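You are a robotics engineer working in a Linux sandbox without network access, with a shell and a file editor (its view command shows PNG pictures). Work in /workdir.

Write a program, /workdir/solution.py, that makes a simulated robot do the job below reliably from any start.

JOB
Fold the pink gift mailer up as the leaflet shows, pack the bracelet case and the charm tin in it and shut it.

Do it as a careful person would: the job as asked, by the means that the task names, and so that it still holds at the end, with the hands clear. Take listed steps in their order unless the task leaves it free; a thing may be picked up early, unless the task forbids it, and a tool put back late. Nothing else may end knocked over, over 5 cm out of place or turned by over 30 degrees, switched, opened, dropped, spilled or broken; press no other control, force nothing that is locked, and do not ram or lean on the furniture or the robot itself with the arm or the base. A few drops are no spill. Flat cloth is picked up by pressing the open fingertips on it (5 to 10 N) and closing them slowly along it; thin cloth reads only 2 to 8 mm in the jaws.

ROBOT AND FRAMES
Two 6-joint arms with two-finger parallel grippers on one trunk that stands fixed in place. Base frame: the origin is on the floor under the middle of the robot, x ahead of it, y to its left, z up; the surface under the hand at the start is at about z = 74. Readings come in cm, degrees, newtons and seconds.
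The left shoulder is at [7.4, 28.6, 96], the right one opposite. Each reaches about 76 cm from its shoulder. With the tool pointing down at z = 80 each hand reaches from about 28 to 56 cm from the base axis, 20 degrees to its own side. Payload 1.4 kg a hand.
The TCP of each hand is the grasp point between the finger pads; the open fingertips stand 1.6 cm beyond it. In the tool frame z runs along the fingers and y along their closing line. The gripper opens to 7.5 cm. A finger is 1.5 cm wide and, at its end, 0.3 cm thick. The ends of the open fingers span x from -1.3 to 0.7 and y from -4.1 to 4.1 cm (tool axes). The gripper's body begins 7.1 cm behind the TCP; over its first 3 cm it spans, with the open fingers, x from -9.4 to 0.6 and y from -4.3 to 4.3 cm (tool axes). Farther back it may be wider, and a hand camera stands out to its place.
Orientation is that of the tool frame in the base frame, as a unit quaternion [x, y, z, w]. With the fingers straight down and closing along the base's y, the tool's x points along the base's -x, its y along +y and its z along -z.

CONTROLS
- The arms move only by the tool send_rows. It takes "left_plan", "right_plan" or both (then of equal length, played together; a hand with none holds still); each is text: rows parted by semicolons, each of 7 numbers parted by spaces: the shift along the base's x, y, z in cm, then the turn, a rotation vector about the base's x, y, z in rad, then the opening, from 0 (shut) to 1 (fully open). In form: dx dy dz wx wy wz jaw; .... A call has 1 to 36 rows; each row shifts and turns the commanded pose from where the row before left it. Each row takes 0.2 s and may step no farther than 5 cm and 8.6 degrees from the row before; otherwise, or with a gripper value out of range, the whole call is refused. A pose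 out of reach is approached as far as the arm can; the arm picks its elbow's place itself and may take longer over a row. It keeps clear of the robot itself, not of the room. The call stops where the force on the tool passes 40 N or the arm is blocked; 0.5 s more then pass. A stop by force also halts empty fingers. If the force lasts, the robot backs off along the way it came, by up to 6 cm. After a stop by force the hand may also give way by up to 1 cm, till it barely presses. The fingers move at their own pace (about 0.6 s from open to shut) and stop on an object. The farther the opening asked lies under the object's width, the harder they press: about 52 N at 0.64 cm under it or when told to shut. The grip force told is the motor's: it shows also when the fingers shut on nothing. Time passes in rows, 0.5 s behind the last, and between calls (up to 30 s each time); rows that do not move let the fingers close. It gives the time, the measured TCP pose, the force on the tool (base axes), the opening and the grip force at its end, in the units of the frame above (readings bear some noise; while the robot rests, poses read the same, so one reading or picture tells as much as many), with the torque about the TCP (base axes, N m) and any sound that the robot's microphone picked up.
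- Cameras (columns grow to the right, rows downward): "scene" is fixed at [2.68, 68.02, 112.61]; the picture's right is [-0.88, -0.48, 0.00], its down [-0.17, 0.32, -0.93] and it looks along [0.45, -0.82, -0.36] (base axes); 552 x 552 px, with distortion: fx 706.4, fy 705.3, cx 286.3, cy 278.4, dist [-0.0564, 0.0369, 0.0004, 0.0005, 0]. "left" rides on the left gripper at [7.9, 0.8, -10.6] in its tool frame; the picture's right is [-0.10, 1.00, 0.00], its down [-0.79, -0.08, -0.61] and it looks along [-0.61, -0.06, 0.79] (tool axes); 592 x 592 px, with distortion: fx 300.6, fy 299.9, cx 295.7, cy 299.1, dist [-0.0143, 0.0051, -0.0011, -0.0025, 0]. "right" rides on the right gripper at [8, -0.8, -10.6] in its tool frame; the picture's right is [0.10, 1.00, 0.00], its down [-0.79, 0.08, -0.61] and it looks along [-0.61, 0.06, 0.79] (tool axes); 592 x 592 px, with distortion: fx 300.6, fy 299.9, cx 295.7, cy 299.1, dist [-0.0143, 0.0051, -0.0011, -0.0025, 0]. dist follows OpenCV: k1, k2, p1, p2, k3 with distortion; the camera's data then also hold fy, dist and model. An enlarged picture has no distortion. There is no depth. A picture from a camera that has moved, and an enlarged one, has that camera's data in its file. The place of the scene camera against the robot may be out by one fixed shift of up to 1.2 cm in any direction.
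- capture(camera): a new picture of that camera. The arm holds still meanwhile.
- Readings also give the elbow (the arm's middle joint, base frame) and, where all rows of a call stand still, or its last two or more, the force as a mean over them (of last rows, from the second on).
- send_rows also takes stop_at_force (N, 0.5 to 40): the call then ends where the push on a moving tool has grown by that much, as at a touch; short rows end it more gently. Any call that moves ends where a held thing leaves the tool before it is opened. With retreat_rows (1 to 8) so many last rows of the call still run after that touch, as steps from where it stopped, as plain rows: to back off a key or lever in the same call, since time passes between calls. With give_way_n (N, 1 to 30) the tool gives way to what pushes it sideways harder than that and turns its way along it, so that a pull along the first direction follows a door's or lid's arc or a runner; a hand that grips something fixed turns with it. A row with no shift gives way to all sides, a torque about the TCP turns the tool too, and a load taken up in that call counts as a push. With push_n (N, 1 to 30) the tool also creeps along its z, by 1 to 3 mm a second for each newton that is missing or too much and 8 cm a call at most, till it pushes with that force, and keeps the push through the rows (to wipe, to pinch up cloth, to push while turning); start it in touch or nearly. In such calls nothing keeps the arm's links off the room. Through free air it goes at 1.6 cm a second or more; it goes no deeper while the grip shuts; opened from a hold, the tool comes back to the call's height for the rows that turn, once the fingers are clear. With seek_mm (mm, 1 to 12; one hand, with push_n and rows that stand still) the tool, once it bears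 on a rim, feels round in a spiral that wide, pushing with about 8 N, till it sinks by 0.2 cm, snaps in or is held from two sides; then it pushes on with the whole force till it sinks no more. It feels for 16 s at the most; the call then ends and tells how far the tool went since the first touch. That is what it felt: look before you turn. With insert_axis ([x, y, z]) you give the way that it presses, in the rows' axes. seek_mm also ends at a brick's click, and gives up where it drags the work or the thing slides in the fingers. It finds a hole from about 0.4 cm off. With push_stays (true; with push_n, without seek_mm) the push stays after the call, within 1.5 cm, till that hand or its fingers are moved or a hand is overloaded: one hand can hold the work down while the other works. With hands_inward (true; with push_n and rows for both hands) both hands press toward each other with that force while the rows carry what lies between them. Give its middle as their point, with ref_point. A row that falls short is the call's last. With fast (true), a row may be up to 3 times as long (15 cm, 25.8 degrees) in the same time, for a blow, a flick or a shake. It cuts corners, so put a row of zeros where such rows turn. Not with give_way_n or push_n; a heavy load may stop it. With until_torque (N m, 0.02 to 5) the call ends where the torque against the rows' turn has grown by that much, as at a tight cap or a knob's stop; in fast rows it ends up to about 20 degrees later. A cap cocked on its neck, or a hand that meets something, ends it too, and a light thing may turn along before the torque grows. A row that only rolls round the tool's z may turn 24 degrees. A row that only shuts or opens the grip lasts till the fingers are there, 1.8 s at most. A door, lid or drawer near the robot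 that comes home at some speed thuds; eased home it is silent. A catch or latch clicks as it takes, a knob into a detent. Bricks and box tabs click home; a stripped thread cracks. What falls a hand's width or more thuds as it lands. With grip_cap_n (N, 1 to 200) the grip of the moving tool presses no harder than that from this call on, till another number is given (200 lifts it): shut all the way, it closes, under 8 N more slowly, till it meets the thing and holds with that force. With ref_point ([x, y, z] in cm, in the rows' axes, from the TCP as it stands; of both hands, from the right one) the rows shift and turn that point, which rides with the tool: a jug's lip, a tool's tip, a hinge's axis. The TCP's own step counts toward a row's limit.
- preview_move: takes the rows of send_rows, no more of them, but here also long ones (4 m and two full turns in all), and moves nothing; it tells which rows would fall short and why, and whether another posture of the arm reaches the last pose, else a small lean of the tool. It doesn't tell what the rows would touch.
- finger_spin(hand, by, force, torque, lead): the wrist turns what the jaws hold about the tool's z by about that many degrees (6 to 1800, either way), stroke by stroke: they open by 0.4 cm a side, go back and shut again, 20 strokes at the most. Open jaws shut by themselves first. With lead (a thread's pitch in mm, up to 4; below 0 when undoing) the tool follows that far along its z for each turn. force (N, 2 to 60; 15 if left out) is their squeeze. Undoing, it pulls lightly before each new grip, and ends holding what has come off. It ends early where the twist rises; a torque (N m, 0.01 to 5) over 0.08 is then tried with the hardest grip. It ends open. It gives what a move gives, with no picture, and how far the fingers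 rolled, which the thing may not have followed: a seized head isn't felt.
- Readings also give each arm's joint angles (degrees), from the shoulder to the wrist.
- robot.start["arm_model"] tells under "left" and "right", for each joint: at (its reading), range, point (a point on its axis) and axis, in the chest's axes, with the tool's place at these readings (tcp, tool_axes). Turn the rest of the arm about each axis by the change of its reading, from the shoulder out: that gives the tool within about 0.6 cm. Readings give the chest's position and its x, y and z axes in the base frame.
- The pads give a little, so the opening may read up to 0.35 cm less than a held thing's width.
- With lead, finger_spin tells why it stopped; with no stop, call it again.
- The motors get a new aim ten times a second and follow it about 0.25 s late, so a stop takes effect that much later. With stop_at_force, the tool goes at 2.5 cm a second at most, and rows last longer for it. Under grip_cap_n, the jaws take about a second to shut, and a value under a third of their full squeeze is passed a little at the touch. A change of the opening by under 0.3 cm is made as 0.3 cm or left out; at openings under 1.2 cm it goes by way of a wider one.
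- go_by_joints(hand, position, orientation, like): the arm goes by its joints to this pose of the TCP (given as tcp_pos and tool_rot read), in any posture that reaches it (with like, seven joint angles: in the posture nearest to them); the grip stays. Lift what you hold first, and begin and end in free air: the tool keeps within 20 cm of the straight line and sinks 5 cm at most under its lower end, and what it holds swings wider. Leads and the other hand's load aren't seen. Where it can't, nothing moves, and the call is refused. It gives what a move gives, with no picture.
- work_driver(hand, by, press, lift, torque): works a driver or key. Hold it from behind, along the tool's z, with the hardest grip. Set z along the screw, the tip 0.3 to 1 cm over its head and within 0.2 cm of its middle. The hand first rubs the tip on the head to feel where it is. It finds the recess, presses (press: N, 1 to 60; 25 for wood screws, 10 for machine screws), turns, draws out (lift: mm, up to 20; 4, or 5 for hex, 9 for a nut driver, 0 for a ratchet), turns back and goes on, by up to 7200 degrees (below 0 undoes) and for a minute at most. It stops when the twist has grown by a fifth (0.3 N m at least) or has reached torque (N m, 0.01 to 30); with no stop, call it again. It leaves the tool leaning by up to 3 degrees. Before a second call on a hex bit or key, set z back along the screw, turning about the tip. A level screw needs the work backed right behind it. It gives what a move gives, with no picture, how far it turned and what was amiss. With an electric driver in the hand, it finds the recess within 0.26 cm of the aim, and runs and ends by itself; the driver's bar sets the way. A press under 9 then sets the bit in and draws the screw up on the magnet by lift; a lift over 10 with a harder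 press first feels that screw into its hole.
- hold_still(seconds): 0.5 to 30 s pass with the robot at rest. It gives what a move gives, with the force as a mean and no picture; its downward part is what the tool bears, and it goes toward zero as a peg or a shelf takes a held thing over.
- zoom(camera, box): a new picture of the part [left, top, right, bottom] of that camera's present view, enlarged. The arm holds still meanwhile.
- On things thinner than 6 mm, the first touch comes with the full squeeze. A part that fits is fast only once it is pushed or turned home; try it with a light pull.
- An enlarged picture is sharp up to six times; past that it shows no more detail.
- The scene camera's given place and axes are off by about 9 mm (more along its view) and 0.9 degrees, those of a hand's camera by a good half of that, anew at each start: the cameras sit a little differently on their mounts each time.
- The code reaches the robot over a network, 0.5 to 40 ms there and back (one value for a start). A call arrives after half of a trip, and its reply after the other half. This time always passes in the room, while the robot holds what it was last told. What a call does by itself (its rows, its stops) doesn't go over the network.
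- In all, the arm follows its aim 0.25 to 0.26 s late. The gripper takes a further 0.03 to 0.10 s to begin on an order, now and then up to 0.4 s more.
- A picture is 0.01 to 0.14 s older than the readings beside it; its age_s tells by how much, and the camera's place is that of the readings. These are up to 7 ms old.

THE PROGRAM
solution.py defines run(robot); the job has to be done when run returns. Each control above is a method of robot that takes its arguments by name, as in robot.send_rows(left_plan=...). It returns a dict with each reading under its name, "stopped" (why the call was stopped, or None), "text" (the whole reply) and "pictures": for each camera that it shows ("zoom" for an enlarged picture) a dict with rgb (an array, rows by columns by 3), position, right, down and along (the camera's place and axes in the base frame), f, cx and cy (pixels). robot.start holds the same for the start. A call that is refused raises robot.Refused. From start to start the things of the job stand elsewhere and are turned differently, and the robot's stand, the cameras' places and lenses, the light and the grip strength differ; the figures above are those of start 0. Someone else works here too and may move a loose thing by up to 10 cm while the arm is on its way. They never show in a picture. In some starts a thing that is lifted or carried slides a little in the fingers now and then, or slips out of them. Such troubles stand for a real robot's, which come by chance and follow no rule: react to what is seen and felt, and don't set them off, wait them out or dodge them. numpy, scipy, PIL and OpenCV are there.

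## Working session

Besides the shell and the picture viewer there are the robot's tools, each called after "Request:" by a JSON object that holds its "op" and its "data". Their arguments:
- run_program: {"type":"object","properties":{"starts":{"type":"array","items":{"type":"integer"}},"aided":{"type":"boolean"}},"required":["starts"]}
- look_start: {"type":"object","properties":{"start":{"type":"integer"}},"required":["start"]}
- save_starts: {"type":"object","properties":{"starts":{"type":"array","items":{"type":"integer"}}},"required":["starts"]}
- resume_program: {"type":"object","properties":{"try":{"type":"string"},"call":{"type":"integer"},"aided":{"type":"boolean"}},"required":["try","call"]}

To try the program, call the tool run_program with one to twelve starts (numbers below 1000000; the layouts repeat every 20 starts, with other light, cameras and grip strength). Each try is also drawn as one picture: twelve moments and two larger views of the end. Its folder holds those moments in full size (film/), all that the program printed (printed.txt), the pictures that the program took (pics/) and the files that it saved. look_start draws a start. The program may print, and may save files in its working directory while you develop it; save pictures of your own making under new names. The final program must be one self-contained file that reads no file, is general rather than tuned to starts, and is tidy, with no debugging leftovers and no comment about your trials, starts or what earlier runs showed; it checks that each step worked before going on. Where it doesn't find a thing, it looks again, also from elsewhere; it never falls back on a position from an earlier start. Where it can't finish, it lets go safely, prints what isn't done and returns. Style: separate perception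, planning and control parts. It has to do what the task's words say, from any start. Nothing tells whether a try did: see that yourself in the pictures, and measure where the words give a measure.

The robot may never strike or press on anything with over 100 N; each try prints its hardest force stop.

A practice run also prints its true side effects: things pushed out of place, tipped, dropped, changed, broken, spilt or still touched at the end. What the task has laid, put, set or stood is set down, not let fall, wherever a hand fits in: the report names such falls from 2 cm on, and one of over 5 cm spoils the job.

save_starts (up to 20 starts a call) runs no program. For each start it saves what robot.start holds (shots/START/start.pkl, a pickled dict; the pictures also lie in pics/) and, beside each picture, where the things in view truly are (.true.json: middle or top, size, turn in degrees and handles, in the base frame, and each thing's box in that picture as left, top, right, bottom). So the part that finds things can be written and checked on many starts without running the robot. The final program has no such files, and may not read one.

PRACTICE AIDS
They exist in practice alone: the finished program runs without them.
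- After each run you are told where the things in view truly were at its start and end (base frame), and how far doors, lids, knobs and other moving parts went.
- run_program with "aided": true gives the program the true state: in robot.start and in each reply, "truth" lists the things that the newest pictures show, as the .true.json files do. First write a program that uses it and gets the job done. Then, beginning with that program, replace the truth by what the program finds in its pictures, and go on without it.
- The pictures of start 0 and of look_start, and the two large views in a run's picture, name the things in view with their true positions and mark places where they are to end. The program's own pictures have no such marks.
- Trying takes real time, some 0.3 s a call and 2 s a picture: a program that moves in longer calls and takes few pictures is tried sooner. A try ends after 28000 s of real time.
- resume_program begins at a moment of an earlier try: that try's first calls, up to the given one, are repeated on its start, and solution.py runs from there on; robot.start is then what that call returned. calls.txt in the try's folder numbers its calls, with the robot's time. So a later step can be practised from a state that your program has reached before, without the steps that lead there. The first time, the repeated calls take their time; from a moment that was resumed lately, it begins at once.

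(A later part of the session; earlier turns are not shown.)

```bash
cd /workdir; cat src/d_control.py
```

```text
# =============================================================================
# Control
# =============================================================================

JAW = 7.5
SERVO_GIVE = 1 / vec(5.2, 5.2, 5.2, 0.35, 0.35, 0.35)    # degrees per N m


class Station:
    """A place on a hand's way: the true pose, the opening, and the force exerted at the tool point ref."""

    def __init__(self, pose, jaw=None, push=(0, 0, 0), ref=TIP):
        self.pose, self.jaw, self.push, self.ref = pose, jaw, np.asarray(push, float), np.asarray(ref, float)

    @property
    def point(self):
        return carry(self.pose, self.ref)

    def shifted(self, shift):
        return Station(frame(None, shift) @ self.pose, self.jaw, self.push, self.ref)

    def toward(self, other, share):
        rotation = turn(np.degrees(turn_vector(other.pose[:3, :3] @ self.pose[:3, :3].T)), share) @ self.pose[:3, :3]
        ref = (1 - share) * self.ref + share * other.ref
        point = (1 - share) * self.point + share * other.point
        return Station(frame(rotation, point - rotation @ ref), (1 - share) * self.jaw + share * other.jaw,
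                       (1 - share) * self.push + share * other.push, ref)


class Control:
    """Moves the hands to true poses, by way of the estimate of the arms' errors."""

    def __init__(self, robot):
        self.robot = robot
        self.reading = robot.start
        chest = np.array(robot.start["chest position"], float)
        self.arms = {h: Arm(robot.start["arm_model"][h], chest) for h in HANDS}
        self.estimate = Estimate(self.arms)
        self.sent, self.aimed, self.station = {}, {}, {}
        self.clicks = 0
        for hand in HANDS:
            self.rebase(hand, min(JAW, round(self.opening(hand), 1)))

    # ---- readings

    def read_pose(self, hand):
        return frame(Rotation.from_quat(self.reading[hand + "_tool_rot"]).as_matrix(),
                     self.reading[hand + "_tcp_pos"])

    def joints(self, hand):
        return np.array(self.reading[hand + "_joint angles"], float)[JOINTS]

    def opening(self, hand):
        return self.reading[hand + "_grip_width"]

    def force(self, hand):
        return np.array(self.reading.get(hand + "_mean force", self.reading[hand + "_force"]), float)

    def pose(self, hand):
        """Where the tool truly is."""
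        return self.estimate.correction(hand, self.joints(hand)) @ self.read_pose(hand)

    def count_clicks(self):
        self.clicks += " ".join(re.findall(r"heard:.*", self.reading["text"])).count("click")

    def picture(self, hand, box=None):
        if box is None:
            data = self.robot.capture(camera=hand)["pictures"][hand]
        else:
            data = self.robot.zoom(camera=hand, box=list(box))["pictures"]["zoom"]
        return Picture(data, hand, self.joints(hand), self.read_pose(hand), self.opening(hand))

    # ---- from stations to rows

    def rebase(self, hand, jaw):
        """Takes the place where the hand stands as the place where it is told to be."""
        self.sent[hand], self.aimed[hand] = self.read_pose(hand), self.joints(hand)
        self.station[hand] = Station(self.pose(hand), jaw)

    def joints_for(self, hand, station, seed):
        """The joint aims that bring the tool to a station with its force, and the miss."""
        arm = self.arms[hand]
        for _ in range(3):
            offsets, shoulder = self.estimate.arm_errors(hand, seed)
            goal = invert(shoulder) @ station.pose
            true, _ = arm.solve(goal, seed + offsets, margin=-8)
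            seed, change = true - offsets, np.abs(true - offsets - seed).max()
            if change < 4:
                break
        pose, points, axes = arm.chain(true)
        torque = np.cross(axes, carry(pose, station.ref) - points) @ station.push / 100
        joints = seed + torque * (SERVO_GIVE + self.estimate.sag(hand))
        allowed = np.clip(joints, arm.limits[:, 0] + 1.5, arm.limits[:, 1] - 1.5)
        reached = arm.chain(true + allowed - joints)[0]
        miss = np.r_[goal[:3, 3] - reached[:3, 3], 15 * turn_vector(goal[:3, :3] @ reached[:3, :3].T)]
        return allowed, np.linalg.norm(miss)

    def reaches(self, hand, station):
        """Whether the arm gets to a station with its hand and wrist clear of the trunk."""
        joints, miss = self.joints_for(hand, station, self.arms[hand].rest)
        pose, points, _ = self.arms[hand].chain(joints)
        return miss < 0.1 and pose[0, 3] > 19 and points[3:, 0].min() > 21.5

    def rows(self, hand, stations, step):
        """Stations and joint aims, row by row, along straight lines."""
        out, last, joints = [], self.station[hand], self.aimed[hand]
        for station in stations:
            station = Station(station.pose, last.jaw if station.jaw is None else station.jaw, station.push, station.ref)
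            way = np.linalg.norm(carry(last.pose, station.ref) - station.point)
            angle = np.degrees(np.linalg.norm(turn_vector(station.pose[:3, :3] @ last.pose[:3, :3].T)))
            push = np.linalg.norm(station.push - last.push)
            count = int(np.ceil(max(way / step, angle / min(7.0, 2 + 3 * step), push / 8, 1e-6)))
            for k in range(1, count + 1):
                between = last.toward(station, k / count)
                joints, miss = self.joints_for(hand, between, joints)
                if miss > 0.3:
                    raise Trouble(f"the {hand} hand cannot reach along its path")
                out.append((between, joints))
            last = station
        return out

    def send(self, rows, **options):
        """Sends rows, each a station and joint aims for one or both hands; returns why they were cut short."""
        plans = {hand: [] for hand in rows[0]}
        for row in rows:
            for hand, (station, joints) in row.items():
                pose, last = self.arms[hand].chain(joints)[0], self.sent[hand]
                numbers = [*(pose[:3, 3] - last[:3, 3]), *turn_vector(pose[:3, :3] @ last[:3, :3].T),
                           np.clip(station.jaw / JAW, 0, 1)]
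                plans[hand].append(" ".join(f"{v:.5f}" for v in numbers))
                self.station[hand], self.aimed[hand], self.sent[hand] = station, joints, pose
        self.reading = self.robot.send_rows(**{hand + "_plan": "; ".join(plan) for hand, plan in plans.items()},
                                            **options)
        self.count_clicks()
        return self.reading["stopped"] or next((k for k in self.reading if "out of reach" in k), None)

    def split(self, rows):
        """The same rows, with more put between those that lie too far apart."""
        out, last = [], dict(self.aimed)
        for row in rows:
            count = 1
            for hand, (_, joints) in row.items():
                step = invert(self.arms[hand].chain(last[hand])[0]) @ self.arms[hand].chain(joints)[0]
                count = max(count, np.linalg.norm(step[:3, 3]) / 4.4, np.degrees(np.linalg.norm(turn_vector(step[:3, :3]))) / 7.6)
            for share in np.linspace(0, 1, int(np.ceil(count)) + 1)[1:]:
                out.append({hand: (station, last[hand] + share * (joints - last[hand]))
                            for hand, (station, joints) in row.items()})
            last.update({hand: joints for hand, (_, joints) in row.items()})
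        return out

    def play(self, paths, **options):
        """Plays paths for one or both hands, and goes on where card only slipped from between the fingers."""
        length = max(len(path) for path in paths.values())
        rows = self.split([{hand: path[min(k, len(path) - 1)] for hand, path in paths.items()} for k in range(length)])
        slips = 0
        while rows:
            fault = self.send(rows[:36], **options)
            if not fault:
                rows = rows[36:]
                continue
            still = {hand: (self.station[hand], self.aimed[hand]) for hand in HANDS}
            for hand in HANDS:
                self.rebase(hand, self.station[hand].jaw)
            slips += 1
            if "left the tool" not in fault or slips > 6:
                raise Trouble(f"a move was cut short: {fault}")
            stopped_in = re.search(r"row (\d+)", fault)
            done = min(int(stopped_in.group(1)) if stopped_in else 36, len(rows), 36) - 1
            rows = self.split([{**still, **row} for row in rows[done:]])

    def move(self, hand, *stations, step=3.0, rest=0, **options):
        path = self.rows(hand, stations, step)
        self.play({hand: path + path[-1:] * rest}, **options)

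    def settle(self, hand, station, tries=3, within=0.15):
        """Shifts the aim till the tool has caught up with a station that it trails."""
        shift = np.zeros(3)
        for _ in range(tries):
            miss = station.point - carry(self.pose(hand), station.ref)
            if np.linalg.norm(miss) < within:
                break
            shift += np.clip(0.8 * miss, -1, 1)
            self.move(hand, station.shifted(shift), step=1.0)

    def move_both(self, step=3.0, **stations):
        """Moves both hands so that they pass their stations together."""
        for pair in zip(*stations.values()):
            self.play({hand: self.rows(hand, [station], step) for hand, station in zip(stations, pair)})

    def swing(self, **stations):
        """Takes hands through free air by their joints."""
        paths = {}
        for hand, station in stations.items():
            start = self.aimed[hand]
            goal, miss = self.joints_for(hand, station, self.arms[hand].rest)
            if miss > 0.3:
                raise Trouble(f"the {hand} hand cannot reach its place")
            station = Station(station.pose, self.station[hand].jaw if station.jaw is None else station.jaw, ref=station.ref)
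            count = int(np.ceil(max((np.abs(goal - start) / (3, 3, 4, 5, 5, 5)).max(), 1)))
            paths[hand] = [(station, start + (goal - start) * k / count) for k in range(1, count + 1)]
        self.play(paths)

    def grip(self, hand, jaw, rows=5, **options):
        now = self.station[hand]
        self.play({hand: [(Station(now.pose, jaw, now.push, now.ref), self.aimed[hand])] * rows}, **options)

    def wait(self, seconds):
        self.reading = self.robot.hold_still(seconds=seconds)
        self.count_clicks()

    def bear_down(self, hand, station, start=0.5):
        """Sets the tool down by feel and presses with a station's push; returns how far that lifts the aim."""
        bare, wanted = Station(station.pose, station.jaw, ref=station.ref), -station.push[2]
        for lift in np.arange(start, -2.0, -0.3):
            self.move(hand, bare.shifted(lift * EZ), step=1.0)
            if self.force(hand)[2] > 9:
                break
        else:
            raise Trouble(f"the {hand} hand finds nothing to press on")
        tips = [carry(self.arms[hand].chain(self.joints_for(hand, s, self.aimed[hand])[0])[0], s.ref) for s in (bare, station)]
        give = (tips[0][2] - tips[1][2]) / wanted
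        lift += give * (0.7 * self.force(hand)[2] + 0.3 * wanted)
        for _ in range(6):
            self.move(hand, station.shifted(lift * EZ), step=1.0, rest=1)
            excess = self.force(hand)[2] - wanted
            if abs(excess) < 2.5:
                break
            lift += np.clip(0.6 * give * excess, -0.5, 0.5)
        return lift

    def press_along(self, hand, stations, lift, chunk=3, **options):
        """Follows stations that press down, keeping their push by feel; returns the last lift of the aim."""
        for first in range(0, len(stations), chunk):
            part = stations[first:first + chunk]
            self.move(hand, *[station.shifted(lift * EZ) for station in part], step=0.8, **options)
            lift += np.clip((self.force(hand)[2] + part[-1].push[2]) / 45, -0.2, 0.4)
        return lift
```

```bash
cd /workdir; cat src/e_planning.py
```

```text
# =============================================================================
# Planning
# =============================================================================

OWN = {"left": 1, "right": -1}
OTHER = {"left": "right", "right": "left"}
SETTING_TIME = 8.0
SIGHT = vec(1.7, 0, 16.7)       # the tool point in the middle of the camera's clear view


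def tool_pose(point, heading, lean=0.0, toward=0.0, ref=TIP):
    """The tool with its point ref at a place, turned by heading and leaning toward a bearing."""
    rotation = turn(vec(-sin(toward), cos(toward), 0), lean) @ turn(EZ, heading) @ FINGERS_DOWN
    return frame(rotation, np.asarray(point, float) - rotation @ ref)


def fingertip(side, gap):
    """The tool point at the end of one finger."""
    return TIP + (0, side * (gap / 2 + 0.12), 0)


def on_table(point, heading, lean=0.0, toward=0.0, jaw=None, push=(0, 0, 0), ref=TIP):
    """A station in the base's axes, with its height from the table."""
    return Station(tool_pose(np.add(point, (0, 0, TABLE)), heading, lean, toward, ref), jaw, push, ref)


def touches(station, points, margin=0.3):
    """Whether the hand at a station would meet any of these points."""
    x, y, z = carry(invert(station.pose), points).T
    depth, beside = TIP[2] - z + margin, np.abs(y) - station.jaw / 2
    fingers = ((depth > 0) & (x > -0.6 - 1.02 * depth - margin) & (x < 0.8 + margin)
               & (beside > -margin) & (beside < 0.35 + 0.35 * depth + margin) & (depth < 9))
    body = (depth >= 9) & (depth < 26) & (x > -9.7) & (x < np.where(depth > 10.6, 11.3, 1)) & (np.abs(y) < 4.8)
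    return (fingers | body).any()


class Crease:
    """The place where a panel that lies on the table is worked: on its hinge, facing out by a bearing."""

    def __init__(self, x, y, bearing, width):
        self.origin, self.bearing, self.width = vec(x, y, 0), bearing, width
        self.out = vec(cos(bearing), sin(bearing), 0)

    def point(self, out, up):
        return self.origin + out * self.out + up * EZ


class Mover:
    """Ways of the hands about the mailer, and looks at it."""

    def __init__(self, robot):
        self.control = Control(robot)
        self.estimate = self.control.estimate
        self.parked = {}
        self.mount_known = set()
        self.sightings = {}
        self.room = None

    @property
    def pose(self):
        return self.estimate.mean[Estimate.POSE].copy()

    def angle(self, hinge):
        return self.estimate.angles[hinge]

    def at(self, point, heading, lean=0.0, toward=0.0, jaw=None, push=(0, 0, 0), ref=TIP, mailer=None):
        """A station in the mailer's axes, with its height from the table."""
        x, y, yaw = self.pose if mailer is None else mailer
        base = frame(turn(EZ, yaw), (x, y, TABLE))
        return Station(base @ tool_pose(point, heading, lean, toward, ref), jaw, base[:3, :3] @ vec(*push), ref)

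    def travel_height(self):
        """A height at which the fingertips clear the mailer as it stands."""
        frames = self.estimate.frames()
        return 3.0 + max(carry(frames[name], np.c_[panel.outline, np.zeros(len(panel.outline))])[:, 2].max()
                         for name, panel in PANELS.items())

    def raised(self, hand, station, height):
        """A station lifted to a height, and leant toward the shoulder if it is out of reach there."""
        point = vec(*station.point[:2], max(height, station.point[2]))
        axis = unit(np.cross(EZ, self.control.arms[hand].points[0] - point))
        for lean in (0, 8, 16, 24):
            rotation = turn(axis, lean) @ station.pose[:3, :3]
            leant = Station(frame(rotation, point - rotation @ station.ref), station.jaw, ref=station.ref)
            if self.control.reaches(hand, leant):
                break
        return leant

    def rise(self, hand, height=None):
        now, height = self.control.station[hand], height or self.travel_height()
        if now.point[2] < height - 0.5:
            self.control.move(hand, self.raised(hand, now, height))

    def come_over(self, hand, station, height=None):
        height = height or self.travel_height()
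        self.rise(hand, height)
        self.control.swing(**{hand: self.raised(hand, station, height)})

    def park(self, *hands):
        """Takes hands out to their own sides."""
        away = [hand for hand in hands if self.control.station[hand] is not self.parked.get(hand)]
        for hand in away:
            self.rise(hand, self.travel_height() + 3)
        if away:
            self.control.swing(**{hand: on_table((29, OWN[hand] * 38, 18), -OWN[hand] * 20) for hand in away})
        self.parked.update({hand: self.control.station[hand] for hand in away})

    def hold_down(self, hand, x, y, heading, lean, toward, force=20):
        def press(height, push=0):
            return self.at((x, y, height), heading, lean, toward, 0, (0, 0, -push))

        self.come_over(hand, press(2))
        self.control.move(hand, press(1.2))
        self.control.bear_down(hand, press(CARD, force))

    def let_go(self, hand, jaw=4):
        self.control.grip(hand, jaw, rows=3)
        self.rise(hand)

    # ---- looking

    def picture_from(self, hand, station):
        self.control.swing(**{hand: station})
        if hand not in self.mount_known and self.estimate.see_fingertips(self.control.picture(hand, (170, 190, 430, 450))):
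            self.mount_known.add(hand)
        return self.control.picture(hand)

    def look(self, hand, y, changed=None, alone=True):
        """Looks down on the mailer's middle line at y from two sides and brings the estimate up to date."""
        s = OWN[hand]
        if alone:
            self.rise(hand)
            self.park(OTHER[hand])
        for back in (0, 9):
            views = [self.at((0, y, 3 + back / 2), -s * 90, 14 + back, s * 90, JAW, ref=SIGHT),
                     self.at((1, y, 3 + back / 2), -s * 15, 10 + back, s * 150, JAW, ref=SIGHT)]
            views = [self.raised(hand, view, 0) for view in views]
            self.rise(hand)
            pictures = [self.picture_from(hand, view) for view in views]
            self.estimate.loosen(1.0, 3.0)
            for hinge in HINGES:
                self.estimate.slacken(hinge, 1.5 if self.angle(hinge) > 3 else 0.2)
            if self.estimate.track(pictures, changed or {}):
                return pictures
        raise Trouble("the mailer is not where it was seen")

    def pictures_of_table(self):
        pictures = []
        for hand in HANDS:
            self.park(*HANDS)
            s = OWN[hand]
            pictures += [self.picture_from(hand, on_table((x, s * y, 18), s * heading, jaw=JAW))
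                         for x, y, heading in ((40, 10, -20), (28, 6, -35), (38, 24, -90), (36, 52, -75))]
        self.park(*HANDS)
        return sorted(pictures, key=lambda picture: -(picture.contrast.colour > 0).sum())

    def note_things(self, pictures, things):
        """Keeps the best sighting of each thing; returns the things that were seen."""
        seen = []
        for thing in things:
            fit, place, yaw = max((thing.find(*view) for view in self.estimate.views(pictures)), key=lambda f: f[0])
            if fit > 0.78:
                self.sightings[thing] = (place, yaw)
                seen.append(thing)
        return seen

    def survey(self):
        """Finds the blank, the free part of the table and the things to pack."""
        pictures = self.pictures_of_table()
        if not self.estimate.fit_pose(pictures):
            raise Trouble("the flat mailer is not to be seen")
        self.room = Room(self.estimate.views(pictures), self.pose)
        self.note_things(pictures, THINGS)

    def calibrate(self):
        """Learns each arm's errors from close pictures of the blank, in postures like those of the work."""
        x = min(38, self.room.depth(-25, 25) - 13)
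        self.estimate.loosen(1.0, 3.0)
        for hand in ("right", "left"):
            self.park(OTHER[hand])
            s = OWN[hand]
            for dx, y, z, heading, lean, toward in ((3, 16, 8, 0, 40, 90), (6, 12, 6, 10, 10, 170), (0, 2, 8, -95, 25, 90),
                                                    (7, 8, 6, -80, 5, 150), (-8, 8, 6, -85, 0, 0), (0, 8, 8, -60, 15, -90)):
                station = on_table((x + dx, s * y + self.pose[1] - 5, z), s * heading, lean, s * toward, JAW)
                if self.control.reaches(hand, station):
                    self.estimate.fit_pose([self.picture_from(hand, station)])


class Folder(Mover):
    """The folds."""

    def lift_edge(self, hand, crease, heading, tilt=-5):
        """Bends a flat panel up: one fingertip pins its parent while the other pad carries its edge."""
        control, width = self.control, crease.width
        inset = (JAW - width) * 0.62
        inner = -np.sign(vec(-sin(heading), cos(heading), 0) @ crease.out)

        def pinch(roll, gap, press, jaw, height=0.0):
            return self.at(crease.point(-inset, CARD + height), heading, roll, crease.bearing + 180,
                           jaw, (0, 0, -press), fingertip(inner, gap))

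        self.come_over(hand, pinch(tilt, JAW, 0, JAW))
        control.move(hand, pinch(tilt, JAW, 0, JAW, 1.4), grip_cap_n=12)
        lift = control.bear_down(hand, pinch(tilt, JAW, 22, JAW), 0.8)
        lift = control.press_along(hand, [pinch(tilt, width + inset, 22, width - 1)] * 6, lift, chunk=6)
        roll, gap = tilt, control.opening(hand)
        if gap > width + 0.1:
            def edge(angle):
                return vec(control.opening(hand) - width * (1 - cos(angle)) + 0.15 * sin(angle),
                           width * sin(angle) - 0.15 * cos(angle) - 0.15)

            offset, path = edge(0) @ vec(-sin(tilt), cos(tilt)), []
            for angle in range(4, 49, 4):
                gap = np.sqrt(edge(angle) @ edge(angle) - offset ** 2)
                roll = np.degrees(np.arctan2(*edge(angle)[::-1]) - np.arctan2(offset, gap))
                path.append(pinch(roll, gap, 22, width - 1))
            for k in range(0, 12, 3):
                lift = control.press_along(hand, path[k:k + 3], lift)
            control.wait(4)
        held = control.opening(hand) > width - 0.5
        control.move(hand, pinch(roll, gap, 22, JAW, lift), pinch(roll - 5, JAW, 10, JAW, lift / 2),
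                     pinch(min(roll, 12), JAW, 5, JAW), pinch(min(roll, 10), JAW, 0, JAW, 3), step=0.8)
        return held

    def fold_over(self, hand, crease, heading, lean, toward, start, end):
        """Carries a lifted panel over, well past upright, and lets the crease set."""
        control, width = self.control, crease.width

        def finger(out, up, push=(0, 0)):
            return self.at(crease.point(out, up), heading, lean, toward, 0, push[0] * crease.out + push[1] * EZ)

        def on_edge(angle):
            return finger(width * cos(angle) + 0.45, max(width * sin(angle) - 1.0, 0.5), (angle / 20 - 5, 2))

        def on_face(angle, force=0):
            radius = width - np.interp(angle, (100, 150), (0.9, 1.5))
            return finger(radius * cos(angle), CARD / 2 + radius * sin(angle), (-force * sin(angle), force * cos(angle)))

        self.come_over(hand, finger(width + 1.5, 3))
        control.move(hand, finger(width + 1.5, 2), grip_cap_n=200)
        control.move(hand, finger(width + 1.2, 0.6), finger(width * cos(start) + 0.5, 0.6),
                     *[on_edge(a) for a in np.arange(start, 60, 10)], step=0.6)
        control.move(hand, *[on_face(a, 3) for a in [*range(70, end, 10), end]], step=1.5)
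        control.settle(hand, on_face(end, 3))
        control.wait(SETTING_TIME)
        control.move(hand, *[on_face(a) for a in range(end - 10, int(0.6 * end) - 10, -10)], finger(3.5, width - 0.9), step=1.5)

    def grip_side(self, hand, side, y):
        """Takes a standing side wall by its top edge and keeps it nearly upright."""
        def grip(angle, jaw):
            station = self.at((side * (SIDE_X + 3.0 / np.tan(np.radians(angle))), y, 3.2), -OWN[hand] * 90, 35,
                              OWN[hand] * 90, jaw)
            tilt = small_frame(0.0, self.estimate.floor[:3, 1] * side * 4, station.point)
            return Station(tilt @ station.pose, jaw)

        angle = self.estimate.angles[SIDES[side] + " side"]
        self.come_over(hand, grip(angle, 4))
        self.control.move(hand, grip(angle, 4), step=2, grip_cap_n=30)
        self.control.move(hand, grip(86, 0), rest=5)

    def sweep_ear(self, hand, side, end, start, stop):
        """Sweeps an ear in, well past square, and lets the crease set."""
        control = self.control
        hinge = vec(side * (SIDE_X + 0.15), end * EAR_Y, 2.5)

        def finger(angle, force=0.0, clear=0.7):
            along, normal = vec(-side * sin(angle), end * cos(angle), 0), vec(side * cos(angle), end * sin(angle), 0)
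            radius = np.interp(angle, (90, 140), (4.8, 3.9))
            return self.at(hinge + radius * along + clear * normal, -end * 90, 38, end * 90, 0, -force * normal)

        self.come_over(hand, finger(start, clear=2.6))
        control.move(hand, finger(start, clear=2.6))
        control.move(hand, *[finger(a, a / 70) for a in [*np.arange(start, stop, 15), stop]], step=1.0)
        control.settle(hand, finger(stop, stop / 70))
        control.wait(SETTING_TIME)
        control.move(hand, *[finger(a) for a in (120, 100, 80, 60)], step=1.5)

    def roll_front(self):
        """Stands the front wall up and rolls its inner wall down over the ears; says whether its tabs clicked home."""
        control = self.control

        def side_grip(x, z, jaw, push=0):
            return self.at((-x, -1.8, z), 90, 30, -90, jaw, (0, 0, -push))

        def finger(y, z, lean, gap=0.0):
            return self.at((0, y, z), 0, lean, 90, gap, ref=fingertip(-1, gap))

        def arc(slope):
            """One fingertip bends the inner wall to a slope while the other backs the front wall."""
            lean, radius = np.interp(slope, (130, 180, 270), (48, 30, 0)), np.interp(slope, (204, 270), (4.3, 3.6))
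            centre = vec(np.interp(slope, (180, 270), (7.3, 7.0)), np.interp(slope, (180, 270), (6.3, 5.85)))
            y, z = centre + radius * vec(cos(slope), sin(slope)) + 0.3 * vec(sin(slope), -cos(slope))
            return finger(y, z, lean, np.clip((7.95 - y) / cos(lean) + 0.6, 3 if slope < 180 else 0, JAW))

        def pinch(z, jaw):
            return self.at((0, 7.3, z), 0, jaw=jaw)

        def on_top(z, push=0):
            return self.at((-5.5, 7.7, z), -45, 45, -105, 0, (0, -0.2 * push, -push))

        self.come_over("left", finger(21.5, 9, 48))
        self.come_over("right", side_grip(9.3, 8, 4))
        control.move("right", side_grip(9.3, 1.6, 4), step=2, grip_cap_n=40)
        control.move("right", side_grip(SIDE_X, 1.3, 0), rest=5)
        control.bear_down("right", side_grip(SIDE_X, CARD, 0, 15))
        control.move("left", finger(21.5, 2, 48), grip_cap_n=60)
        control.move("left", finger(20.5, 0.5, 48), finger(18.8, 0.5, 48), finger(18.0, 1.6, 48), step=0.6)
        control.move("left", finger(16.6, 5.7, 48), finger(13, 8.8, 48), finger(9, 10.2, 48, 3), step=0.8)
        for slopes in ((115, 130, 145), (160, 172, 182), (190, 197, 204), (220, 236), (250, 260)):
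            control.move("left", *map(arc, slopes), step=0.7)
        control.move("left", pinch(2.5, 1.3), rest=3, grip_cap_n=8)
        control.move("left", pinch(1.8, 1.25), rest=4, step=0.6, grip_cap_n=60)
        control.move("right", side_grip(SIDE_X, 1.1, 3), rest=3)
        control.move("right", side_grip(SIDE_X, 9, 3))
        control.swing(right=on_top(11).shifted(-6 * EY))
        control.move("right", on_top(8))
        control.move("left", pinch(1.8, 0.2), rest=5, grip_cap_n=10)
        control.move("right", on_top(6.5), step=0.5)
        clicks = control.clicks
        for push in (6, 12, 18, 24, 30):
            control.move("right", on_top(6.2, push), step=0.5, rest=1)
            if control.force("right")[2] > 28 or control.clicks > clicks:
                break
        for jaw, cap in ((1.7, 60), (2.2, 60), (0.2, 10), (0.2, 30), (1.7, 60)):
            if control.clicks == clicks:
                control.move("left", pinch(1.8, jaw), rest=5, grip_cap_n=cap)
        control.move("right", on_top(6.5), on_top(9), on_top(11).shifted(-8 * EY))
        control.grip("left", 2.5, rows=4)
        self.let_go("left", 6)
        return control.clicks > clicks

    def pinch_front(self):
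        """The left hand holds the tray down by its front wall."""
        def pinch(z, jaw, push=0):
            return self.at((0, 7.3, z), 0, jaw=jaw, push=(0, 0, -push))

        self.come_over("left", pinch(8, 4))
        self.control.move("left", pinch(3.8, 4), step=2, grip_cap_n=30)
        self.control.grip("left", 0)
        self.control.move("left", pinch(3.8, 0, 5))

    def lid_point(self, panel, y, back, lid, flap=0.0, out=0.0):
        """A point on the middle line of a panel behind the floor, so far off its outer face (mailer axes)."""
        angles = dict(self.estimate.angles, back=back, lid=lid, flap=flap)
        return carry(panel_frames(frame(None, EZ * CARD / 2), angles)[panel], (0, y, -out))

    def lift_lid(self):
        """Lifts the lid by its flap till it stays off the table."""
        control, flap = self.control, self.estimate.angles["flap"]

        def grip(back, jaw, depth=2.3):
            lid = min(back / 2, 8)
            return self.at(self.lid_point("flap", FLAP_END + depth, back, lid, flap), 0, 90 - flap - back - lid, -90, jaw)

        self.come_over("right", grip(0, 3, -2))
        control.move("right", grip(0, 3, -2), grip(0, 3), step=1.5, grip_cap_n=30)
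        control.grip("right", 0)
        control.move("right", *[grip(back, 0) for back in range(6, 37, 6)], step=1.5)
        control.wait(4)
        control.move("right", *[grip(back, 0) for back in (30, 24, 18)], step=1.5)
        control.grip("right", 3, rows=3)
        control.move("right", grip(18, 3, -3))

    def behind_lid(self, back, lid, radius, lean=48):
        """The right fingertips on the lid's outer face, so far from its hinge."""
        return self.at(self.lid_point("lid", LID_Y - radius, back, lid, out=0.45), 0, lean, -90, 0)

    def raise_back(self):
        """Takes the lid from below and pushes the back wall upright."""
        control, angles, lean = self.control, self.estimate.angles, 48
        along, under = vec(0, sin(lean), -cos(lean)), vec(0, -cos(lean), -sin(lean))

        def finger(point):
            return self.at(np.maximum(point, (0, -99, 0.7)), 0, lean, -90, 0)

        def under_end(rise):
            end = self.lid_point("lid", FLAP_Y, angles["back"] + 0.6 * rise, angles["lid"] + 0.4 * rise)
            return end + 2 * along + 0.65 * under

        start = under_end(0) + (0, -0.5, -0.7)
        self.come_over("right", finger(start - 7 * EY))
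        control.move("right", finger(start - 7 * EY + EZ), finger(start - 4 * EY), finger(start), step=2)
        rises = np.arange(0, 76 - angles["back"] - angles["lid"], 6)
        control.move("right", *[finger(under_end(rise)) for rise in rises], step=1.5)
        for point in ((0, -14, 14), (0, -11.4, 10), (0, -10, 5), (0, -8.2, 5)):
            control.move("right", finger(point), step=1.5)
        control.settle("right", finger((0, -8.2, 5)), tries=1)

    def close_lid(self):
        """With the back wall up: brings the lid over, tucks its flap in behind the front wall and presses it shut."""
        control = self.control

        def on_lid(angle, radius, lean=48, gap=0.0, force=None):
            force = 22 / radius if force is None else force
            return self.at(self.lid_point("lid", LID_Y - radius, 90, angle, out=0.2), 0, lean, -90, gap,
                           force * vec(0, cos(angle), -sin(angle)), fingertip(1, gap))

        def astride(angle, force):
            """One finger presses the lid while the other backs the back wall."""
            return on_lid(angle, np.interp(angle, (60, 75, 90), (6.5, 7.0, 7.3)), np.interp(angle, (60, 90), (38, 12)), JAW, force)

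        def backstop(z, lean, gap):
            return self.at((0, 7.7, z), 0, lean, 90, gap, ref=fingertip(1, gap))

        def tip(y, z, push=0):
            return self.at((0, y, z), 0, 55, 90, 0, (0, -push, 0))

        def on_flap(angle):
            return tip(*self.lid_point("flap", FLAP_Y - 3.8, 90, 58, angle, out=0.35)[1:], max(angle - 65, 0) / 14)

        control.move("right", self.behind_lid(78, 0, 0.0), self.behind_lid(80, 3, 6), on_lid(5, 7.5), on_lid(15, 7.5), step=1)
        control.move("left", backstop(3.8, 0, 1.2), rest=2)
        control.move("left", backstop(4.2, 0, 3), backstop(5.2, 15, 3), backstop(5.3, 55, 3), backstop(5.3, 55, 1.8), step=1)
        control.move("right", *[on_lid(angle, 7.5) for angle in (25, 35, 42, 52)], step=0.8)
        control.move("right", on_lid(54, 7.3, 24), on_lid(54, 7, 24, JAW), step=0.8, rest=3)
        control.move("right", on_lid(60, 6.5, 38, JAW), step=0.8)
        control.settle("right", on_lid(60, 6.5, 38, JAW))
        control.move("left", tip(12.5, 6.5), tip(14, 11), tip(12, 14.5), on_flap(35), step=2)
        control.move("left", *[on_flap(angle) for angle in (50, 60, 70, 80, 90, 100, 112)], step=0.8)
        control.move_both(step=0.8, left=[tip(5.5, 8.4, 3), tip(5.7, 7.3, 3), tip(6.3, 7.2, 3)],
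                          right=[astride(angle, 5) for angle in (66, 72, 77)])
        control.move("left", tip(12, 8.5), step=1.5)
        for angle in (80, 84):
            control.move("right", astride(angle, 8), step=0.6)
        control.wait(4)
        control.move("right", astride(80, 0), step=0.6)
        control.move("right", astride(80, 0).shifted((0, -1.5, 0)), astride(80, 0).shifted((0, -5, 8)), step=1.5)
```

```bash
cd /workdir; cat src/f_packing.py src/g_job.py
```

```text
class Packer(Folder):
    """Sliding things and the mailer about on the table, and packing."""

    def in_mailer(self, points, mailer=None):
        """Places on the table in the mailer's axes."""
        x, y, yaw = self.pose if mailer is None else mailer
        return (np.asarray(points) - (x, y)) @ turn(EZ, yaw)[:2, :2]

    def shoulder_bearing(self, hand, place):
        dx, dy = self.control.arms[hand].points[0][:2] - place
        return np.degrees(np.arctan2(dy, dx))

    def obstacles(self, besides):
        """Points on all that a hand has to keep clear of while it handles one thing."""
        card = surface_points(self.estimate.frames(), 0.5)
        others = [np.c_[thing.corners(*seen), np.full(len(thing.outline), TABLE + thing.height)]
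                  for thing, seen in self.sightings.items() if thing is not besides]
        return np.vstack([card[card[:, 2] > TABLE + 0.8], self.room.stand_points(), *others])

    def first_possible(self, hand, choices, obstacles):
        """The first of (choice, stations) whose stations are all within reach and clear."""
        for choice, stations in choices:
            if all(not touches(station, obstacles) and self.control.reaches(hand, station) for station in stations):
                return choice
        return None

    def base_height(self, place):
        """The height of what a thing lies on."""
        card = surface_points(self.estimate.frames(), 0.5)
        return CARD * (np.linalg.norm(card - (*place, TABLE), axis=1).min() < 1.0)

    def find_thing(self, thing):
        """Looks at a thing from close by; where it has gone, looks about for it."""
        hand = thing.hand
        self.park(OTHER[hand])
        self.rise(hand)
        for _ in range(3):
            if thing in self.sightings:
                place = self.sightings[thing][0]
                bearing = self.shoulder_bearing(hand, place)
                for swerve in (0, -OWN[hand] * 50):
                    views = [on_table((*place, 1), bearing + 180 + swerve, lean, bearing, JAW, ref=SIGHT) for lean in range(0, 60, 8)]
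                    view = self.first_possible(hand, [(view, [view]) for view in views], self.obstacles(thing))
                    if view and self.note_things([self.picture_from(hand, view)], [thing]):
                        if np.linalg.norm(self.sightings[thing][0] - place) < 4:
                            return self.sightings[thing]
                        break
                else:
                    del self.sightings[thing]
            else:
                self.note_things(self.pictures_of_table(), [thing])
        raise Trouble(f"the {thing.name} is not to be seen")

    def slide_thing(self, thing, goal):
        """Draws a thing over the table with a fingertip on its top."""
        hand, (place, _) = thing.hand, self.sightings[thing]
        bearing, top = self.shoulder_bearing(hand, place), thing.height + self.base_height(place)
        ahead = 0.3 * thing.width / 2 * unit(goal - place)

        def press(spot, height, grip, push=(0, 0, 0)):
            return on_table((*spot + ahead, top + height), *grip, bearing, 0, push)

        grips = [(bearing + 180, lean) for lean in (0, 10, 20, 30)] + [(bearing + OWN[hand] * 90, lean) for lean in (0, 20, 38, 46, 54)]
        grip = self.first_possible(hand, [(grip, [press(spot, height, grip) for spot in (place, goal) for height in (-1, 5)])
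                                          for grip in grips], self.obstacles(thing))
        if grip is None:
            raise Trouble(f"the {thing.name} is out of reach")
        self.come_over(hand, press(place, 5, grip), max(self.travel_height(), TABLE + 7))
        self.control.move(hand, press(place, 1.5, grip), grip_cap_n=200)
        lift = self.control.bear_down(hand, press(place, 0, grip, (0, 0, -12)), 0.9)
        shares = np.linspace(0, 1, 2 + int(np.linalg.norm(goal - place) / 2))[1:]
        drag = (*4 * unit(goal - place), -12)
        self.control.press_along(hand, [press(place + share * (goal - place), 0, grip, drag) for share in shares], lift, chunk=2)
        self.control.move(hand, press(goal, 0.8, grip), press(goal, 5, grip), step=1)
        self.sightings[thing] = (goal, self.sightings[thing][1])

    def in_the_way(self, thing, place, goal):
        """Whether a thing would meet the mailer on its way to a pose, or the hands that work at its ends there."""
        card = surface_points(panel_frames(np.eye(4), self.estimate.angles), 1.0)[:, :2]
        swept = min(np.linalg.norm(card - self.in_mailer(place, self.pose + share * (goal - self.pose)), axis=1).min()
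                    - (2.5 if share > 0.5 else 5 * share) for share in np.linspace(0.1, 1, 10))
        u, v = self.in_mailer(place, goal)
        return swept < thing.radius or (abs(u) < 5 + thing.radius and -37 - thing.radius < v < 24 + thing.radius)

    def clear_way(self, goal):
        for thing in THINGS:
            for _ in range(3):
                if thing not in self.sightings or not self.in_the_way(thing, self.sightings[thing][0], goal):
                    break
                place = spot = self.find_thing(thing)[0]
                outward = vec(0, np.sign(place[1] - goal[1] + 6))
                while self.in_the_way(thing, spot, goal):
                    spot = spot + outward
                if spot is not place:
                    self.slide_thing(thing, spot + 2 * outward)
                    self.find_thing(thing)

    def slide_mailer(self, goal):
        """Draws the mailer over the table with both open fingertips on its floor."""
        start, control = self.pose, self.control

        def press(share, height, grip, force=0):
            heading, lean = grip
            station = self.at((0, 0, CARD + height), heading, lean, heading + 180, JAW, mailer=start + share * (goal - start))
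            return Station(station.pose, JAW, force * vec(*0.3 * unit(goal[:2] - start[:2]) * (0 < share < 1), -1))

        grips = [(heading, lean) for lean in (10, 18, 26) for heading in (-60, -80, -40)]
        grip = self.first_possible("left", [(grip, [press(share, height, grip) for share in (0, 1) for height in (-1, 7)])
                                            for grip in grips], self.room.stand_points())
        if grip is None:
            raise Trouble("the mailer is out of reach")
        self.park("right")
        self.come_over("left", press(0, 4, grip), max(self.travel_height(), TABLE + 5))
        control.move("left", press(0, 1.6, grip))
        lift = control.bear_down("left", press(0, 0, grip, 16), 1.0)
        count = 2 + int(max(np.abs(goal - start) / (1.5, 1.5, 4)))
        control.press_along("left", [press(share, 0, grip, 16) for share in np.linspace(0, 1, count)[1:]], lift)
        control.move("left", press(1, 1, grip), press(1, 4, grip), step=1)
        self.estimate.place(goal, 1.5, 5)

    def holds(self, thing):
        return abs(self.control.opening(thing.hand) - thing.width + 0.15) < 0.6

    def packed(self, thing):
        """Whether a thing lies within the tray, clear of where the wings and the flap go."""
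        if thing not in self.sightings:
            return False
        u, v = self.in_mailer(thing.corners(*self.sightings[thing])).T
        return np.abs(u).max() < 7.3 and np.abs(v + 0.2).max() < 5.8

    def room_for(self, thing):
        """The best place for a thing in the tray (mailer axes)."""
        if thing is CASE or not self.packed(CASE):
            return vec(3.2, -0.2) if thing is CASE else vec(-3.6, -0.2)
        case = self.in_mailer(CASE.corners(*self.sightings[CASE])).astype(np.float32)
        spots = [(u, v) for u in np.arange(-4.2, 4.3, 0.6) for v in np.arange(-2.6, 2.3, 0.6)]
        return vec(*max(spots, key=lambda s: min(-cv2.pointPolygonTest(case, s, True), 3.8) - 0.05 * np.hypot(*s)))

    def plan_carry(self, thing):
        """Heading of the pick, lean, and heading of the put; None if the thing cannot be taken where it lies."""
        hand, (place, yaw), spot = thing.hand, self.sightings[thing], self.room_for(thing)
        facing = self.shoulder_bearing(hand, place) + 180
        if thing is CASE:
            picks, puts, leans = (facing + wrap(yaw - facing, 180), facing + wrap(yaw - facing, 180) + 180), (90,), (22, 28, 14, 5)
        else:
            picks, puts, leans = facing + vec(0, -30, 30, -60, 60, -90), (0, -90, -45, 45), (12, 22, 0)
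        low = 0.6 + self.base_height(place)
        return self.first_possible(hand, (
            ((pick, lean, put), [on_table((*place, z), pick, lean, pick + 180, JAW) for z in (low, 9)]
             + [self.at((*spot, z), put, lean, put + 180, thing.width + 1) for z in (0.9, 9)])
            for lean in leans for pick in picks for put in puts), self.obstacles(thing))

    def take(self, thing, heading, lean):
        """Grips a thing low by its sides; says whether that worked."""
        hand, control, (place, yaw) = thing.hand, self.control, self.sightings[thing]
        self.come_over(hand, on_table((*place, 9), heading, lean, heading + 180, JAW), max(self.travel_height(), TABLE + 9))
        control.move(hand, on_table((*place, 5.5), heading, lean, heading + 180, JAW), grip_cap_n=200)
        if self.note_things([control.picture(hand)], [thing]):
            if np.linalg.norm(self.sightings[thing][0] - place) > 1.5:
                return False
            heading += wrap(self.sightings[thing][1] - yaw, 180) * (thing is CASE)
            place = self.sightings[thing][0]
        low = on_table((*place, 0.4 + 0.01 * lean + self.base_height(place)), heading, lean, heading + 180, JAW)
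        control.move(hand, low.shifted(2.5 * EZ))
        control.settle(hand, low.shifted(2.5 * EZ), tries=1, within=0.3)
        control.move(hand, control.station[hand].shifted(-2.5 * EZ), step=1)
        if carry(control.pose(hand), TIP)[2] < low.point[2] + 0.9:
            control.settle(hand, low)
            control.grip(hand, 0)
        if not self.holds(thing):
            self.let_go(hand, JAW)
        return self.holds(thing)

    def pack(self, thing):
        """Carries a thing into the tray, or first draws it to where it can be taken."""
        hand, control = thing.hand, self.control
        place, _ = self.find_thing(thing)
        if self.packed(thing):
            return
        plan = self.plan_carry(thing)
        if plan is None:
            handy = vec(max(36, self.room.edge + 8), OWN[hand] * np.clip(abs(place[1]), 38, 44))
            self.slide_thing(thing, place + np.clip(handy - place, -16, 16))
            return
        pick, lean, put = plan
        if not self.take(thing, pick, lean):
            return

        def over(z, jaw=0.0):
            return self.at((*spot, z), put, lean, put + 180, jaw)

        spot, now = self.room_for(thing), control.station[hand]
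        control.move(hand, now.shifted((TABLE + 8.8 - now.point[2]) * EZ), step=2)
        if self.holds(thing):
            control.swing(**{hand: over(8.8)})
        if self.holds(thing):
            control.settle(hand, over(8.8))
            control.move(hand, control.station[hand].shifted(-6.3 * EZ), step=2)
        if self.holds(thing):
            control.move(hand, over(0.75 + 0.01 * lean), step=0.6)
            control.settle(hand, over(0.75 + 0.01 * lean))
            self.sightings[thing] = (over(0).point[:2], self.pose[2] + put)
        control.grip(hand, thing.width + 1, rows=4)
        self.rise(hand)
        self.look(hand, 0)
        self.find_thing(thing)


class Job(Packer):
    """The order of the work: each step is chosen by what the last look showed."""

    def __init__(self, robot):
        super().__init__(robot)
        self.overbend = {}
        self.locked = False

    def bring_mailer(self, hand, places, needs):
        """Slides the mailer square to the robot, to where a hand reaches some places and the stands leave room.

        Each need is a stretch along the mailer's y and how far beyond its middle it must be free there.
        """
        def fault(pose, margin):
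            x, y, yaw = pose
            room = max([self.room.edge + 8.5 - x] + [x + free - self.room.depth(y + a, y + b) for a, b, free in needs])
            reached = all(self.control.reaches(hand, self.at(*place, mailer=pose + (shift, 0, 0)))
                          for place in places for shift in {-margin, margin})
            return max(room + margin, 0) + 10 * (not reached) + (abs(yaw) > 4 or not 3.5 < y < 14)

        if fault(self.pose, 0.2) == 0:
            return
        goal = min((vec(x, y, 0) for x in np.arange(30, 44, 0.5) for y in (6, 8, 10, 12)),
                   key=lambda pose: 10 * fault(pose, 1.0) + abs(pose[0] - 38.5) + 0.5 * pose[1])
        for _ in range(3):
            if fault(self.pose, 0.2) <= fault(goal, 0.6):
                break
            self.clear_way(goal)
            self.slide_mailer(goal)
            self.look("left", -3)

    def bring_side(self, side):
        places = [((side * 11.3, 4, 0), -90, 5, 90 - side * 90, JAW, (0, 0, -22)), ((side * 15.9, 5.5, 0.6), -90, 22, 90 + 5 * side)]
        self.bring_mailer("left", places, [(-13, 25, 17 if side > 0 else 13.8), (-28, -13, 13.6)])

    def bring_wing(self, side):
        places = [((side * 10.4, -22, 0), 90, 5, 90 - side * 90, JAW, (0, 0, -22)), ((side * 15, -23.5, 0.6), 90, 32, -90)]
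        self.bring_mailer("right", places, [(-30, -15, 15.3 if side > 0 else 11), (-13, 13, 12)])

    def bend_for(self, hinge, rest, most):
        """How far to bend a crease for it to rest at an angle; farther each time it has come back short."""
        if hinge in self.overbend:
            self.overbend[hinge] += np.clip((rest - self.angle(hinge)) / 0.657, 3, 8) * (self.angle(hinge) > rest - 20)
        return int(min(self.overbend.setdefault(hinge, 10 + rest / 0.657), most))

    def set_out(self):
        self.survey()
        self.bring_side(1)
        self.calibrate()

    def lift_inner(self):
        self.park("right")
        self.lift_edge("left", Crease(0, INNER_Y, 90, 5.47), 0, -4)
        self.look("left", 6, {"inner": (0, 40)})

    def fold_side(self, side):
        hinge = SIDES[side] + " side"
        self.bring_side(side)
        if self.angle(hinge) < 5:
            self.park("right")
            self.lift_edge("left", Crease(side * SIDE_X, 4, 90 - side * 90, 5.73), -90)
            self.look("left", 0, {hinge: (0, 44)})
        if self.angle(hinge) >= 5:
            self.come_over("left", self.at((side * 15, 6, 3), -90, 22, 90, 0))
            self.hold_down("right", 0, -6, 70, 25, -100)
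            self.fold_over("left", Crease(side * SIDE_X, 5.5, 90 - side * 90, 5.73), -90, 22, 90 + 5 * side,
                           min(self.angle(hinge), 55), 137)
            self.look("left", 0, {hinge: (0, 100)})

    def fold_ear(self, side, end):
        hinge = f"{SIDES[side]} {'front' if end > 0 else 'back'} ear"
        sweeper, holder = HANDS[::end]
        start, stop = max(self.angle(hinge) - 12, 0), self.bend_for(hinge, 87 if end > 0 else 92, 162)
        self.come_over(sweeper, self.at((side * 11, end * 13, 9), -end * 90, 35, end * 90, 0))
        if self.locked:
            self.pinch_front()
        else:
            self.grip_side(holder, side, -end * 4.5)
        self.sweep_ear(sweeper, side, end, start, stop)
        self.rise(sweeper)
        self.let_go(holder)
        self.look(sweeper, end * 4, {hinge: (0, 120), SIDES[side] + " side": (66, 96)})

    def fold_front(self):
        self.locked = self.roll_front()
        for hinge, angle in zip(("front", "roll", "inner"), (90, 90, 90) if self.locked else (52, 31, 73)):
            self.estimate.expect(hinge, angle, 1 if self.locked else 5)
        for name in SIDES.values():
            self.estimate.expect(name + " side", 89 if self.locked else 81, 2)
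            self.estimate.expect(name + " front ear", 90 if self.locked else 86, 2)
        self.look("right", -3, {name + " back ear": (50, 110) for name in SIDES.values()})

    def fold_wing(self, side):
        hinge = SIDES[side] + " wing"
        self.bring_wing(side)
        if self.angle(hinge) < 5:
            self.park("left")
            self.lift_edge("right", Crease(side * WING_X, -22, 90 - side * 90, 4.9), 90)
            self.look("right", -18, {hinge: (0, 44)})
        if self.angle(hinge) >= 5:
            self.come_over("right", self.at((side * 14, -23.5, 3), 90, 32, -90, 0))
            self.hold_down("left", 0, -14.5, -90, 36, 90, 18)
            self.fold_over("right", Crease(side * WING_X, -23.5, 90 - side * 90, 4.9), 90, 32, -90,
                           min(self.angle(hinge), 55), self.bend_for(hinge, 93, 165))
            self.look("right", -18, {hinge: (0, 120)})

    def fold_flap(self):
        crease = Crease(0, FLAP_Y, -90, 4.78)
        if self.angle("flap") < 5:
            self.park("left")
            self.lift_edge("right", crease, 0)
            self.look("right", -24, {"flap": (0, 44)})
        if self.angle("flap") >= 5:
            self.come_over("right", self.at((0, -33, 3), 0, 25, -90, 0))
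            self.hold_down("left", 0, -14.5, -90, 36, 90, 18)
            self.fold_over("right", crease, 0, 25, -90, min(self.angle("flap"), 55), self.bend_for("flap", 65, 130))
            self.look("right", -24, {"flap": (0, 100)})

    def shut(self):
        self.park("right")
        self.pinch_front()
        if self.angle("back") + self.angle("lid") < 8:
            self.lift_lid()
            self.look("right", -22, {"back": (0, 24), "lid": (-4, 20), "flap": (40, 84)}, alone=False)
        self.raise_back()
        self.close_lid()
        for hinge in ("back", "lid", "flap", "far wing", "near wing"):
            self.estimate.expect(hinge, 90, 3)
        self.look("left", 0)

    def next_step(self):
        """The first step of the leaflet that is not done, as its name and how to do it; None at the end."""
        if self.room is None:
            return "lay out the blank", self.set_out
        if not self.locked and self.angle("inner") < 4:
            return "lift the inner wall", self.lift_inner
        for side, name in SIDES.items():
            if self.angle(name + " side") < 72:
                return f"fold the {name} side", lambda: self.fold_side(side)
        for end, word, least in ((1, "front", 81), (-1, "back", 89 if self.locked else 70)):
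            for side, name in SIDES.items():
                if self.angle(f"{name} {word} ear") < least:
                    return f"fold the {name} {word} ear", lambda: self.fold_ear(side, end)
        if not self.locked:
            return "roll the front wall", self.fold_front
        for side, name in SIDES.items():
            if self.angle(name + " wing") < 88:
                return f"fold the {name} wing", lambda: self.fold_wing(side)
        if self.angle("flap") < 54:
            return "fold the flap", self.fold_flap
        for thing in THINGS:
            if not self.packed(thing):
                return f"pack the {thing.name}", lambda: self.pack(thing)
        if self.angle("back") + self.angle("lid") < 172:
            return "shut the lid", self.shut
        return None
```

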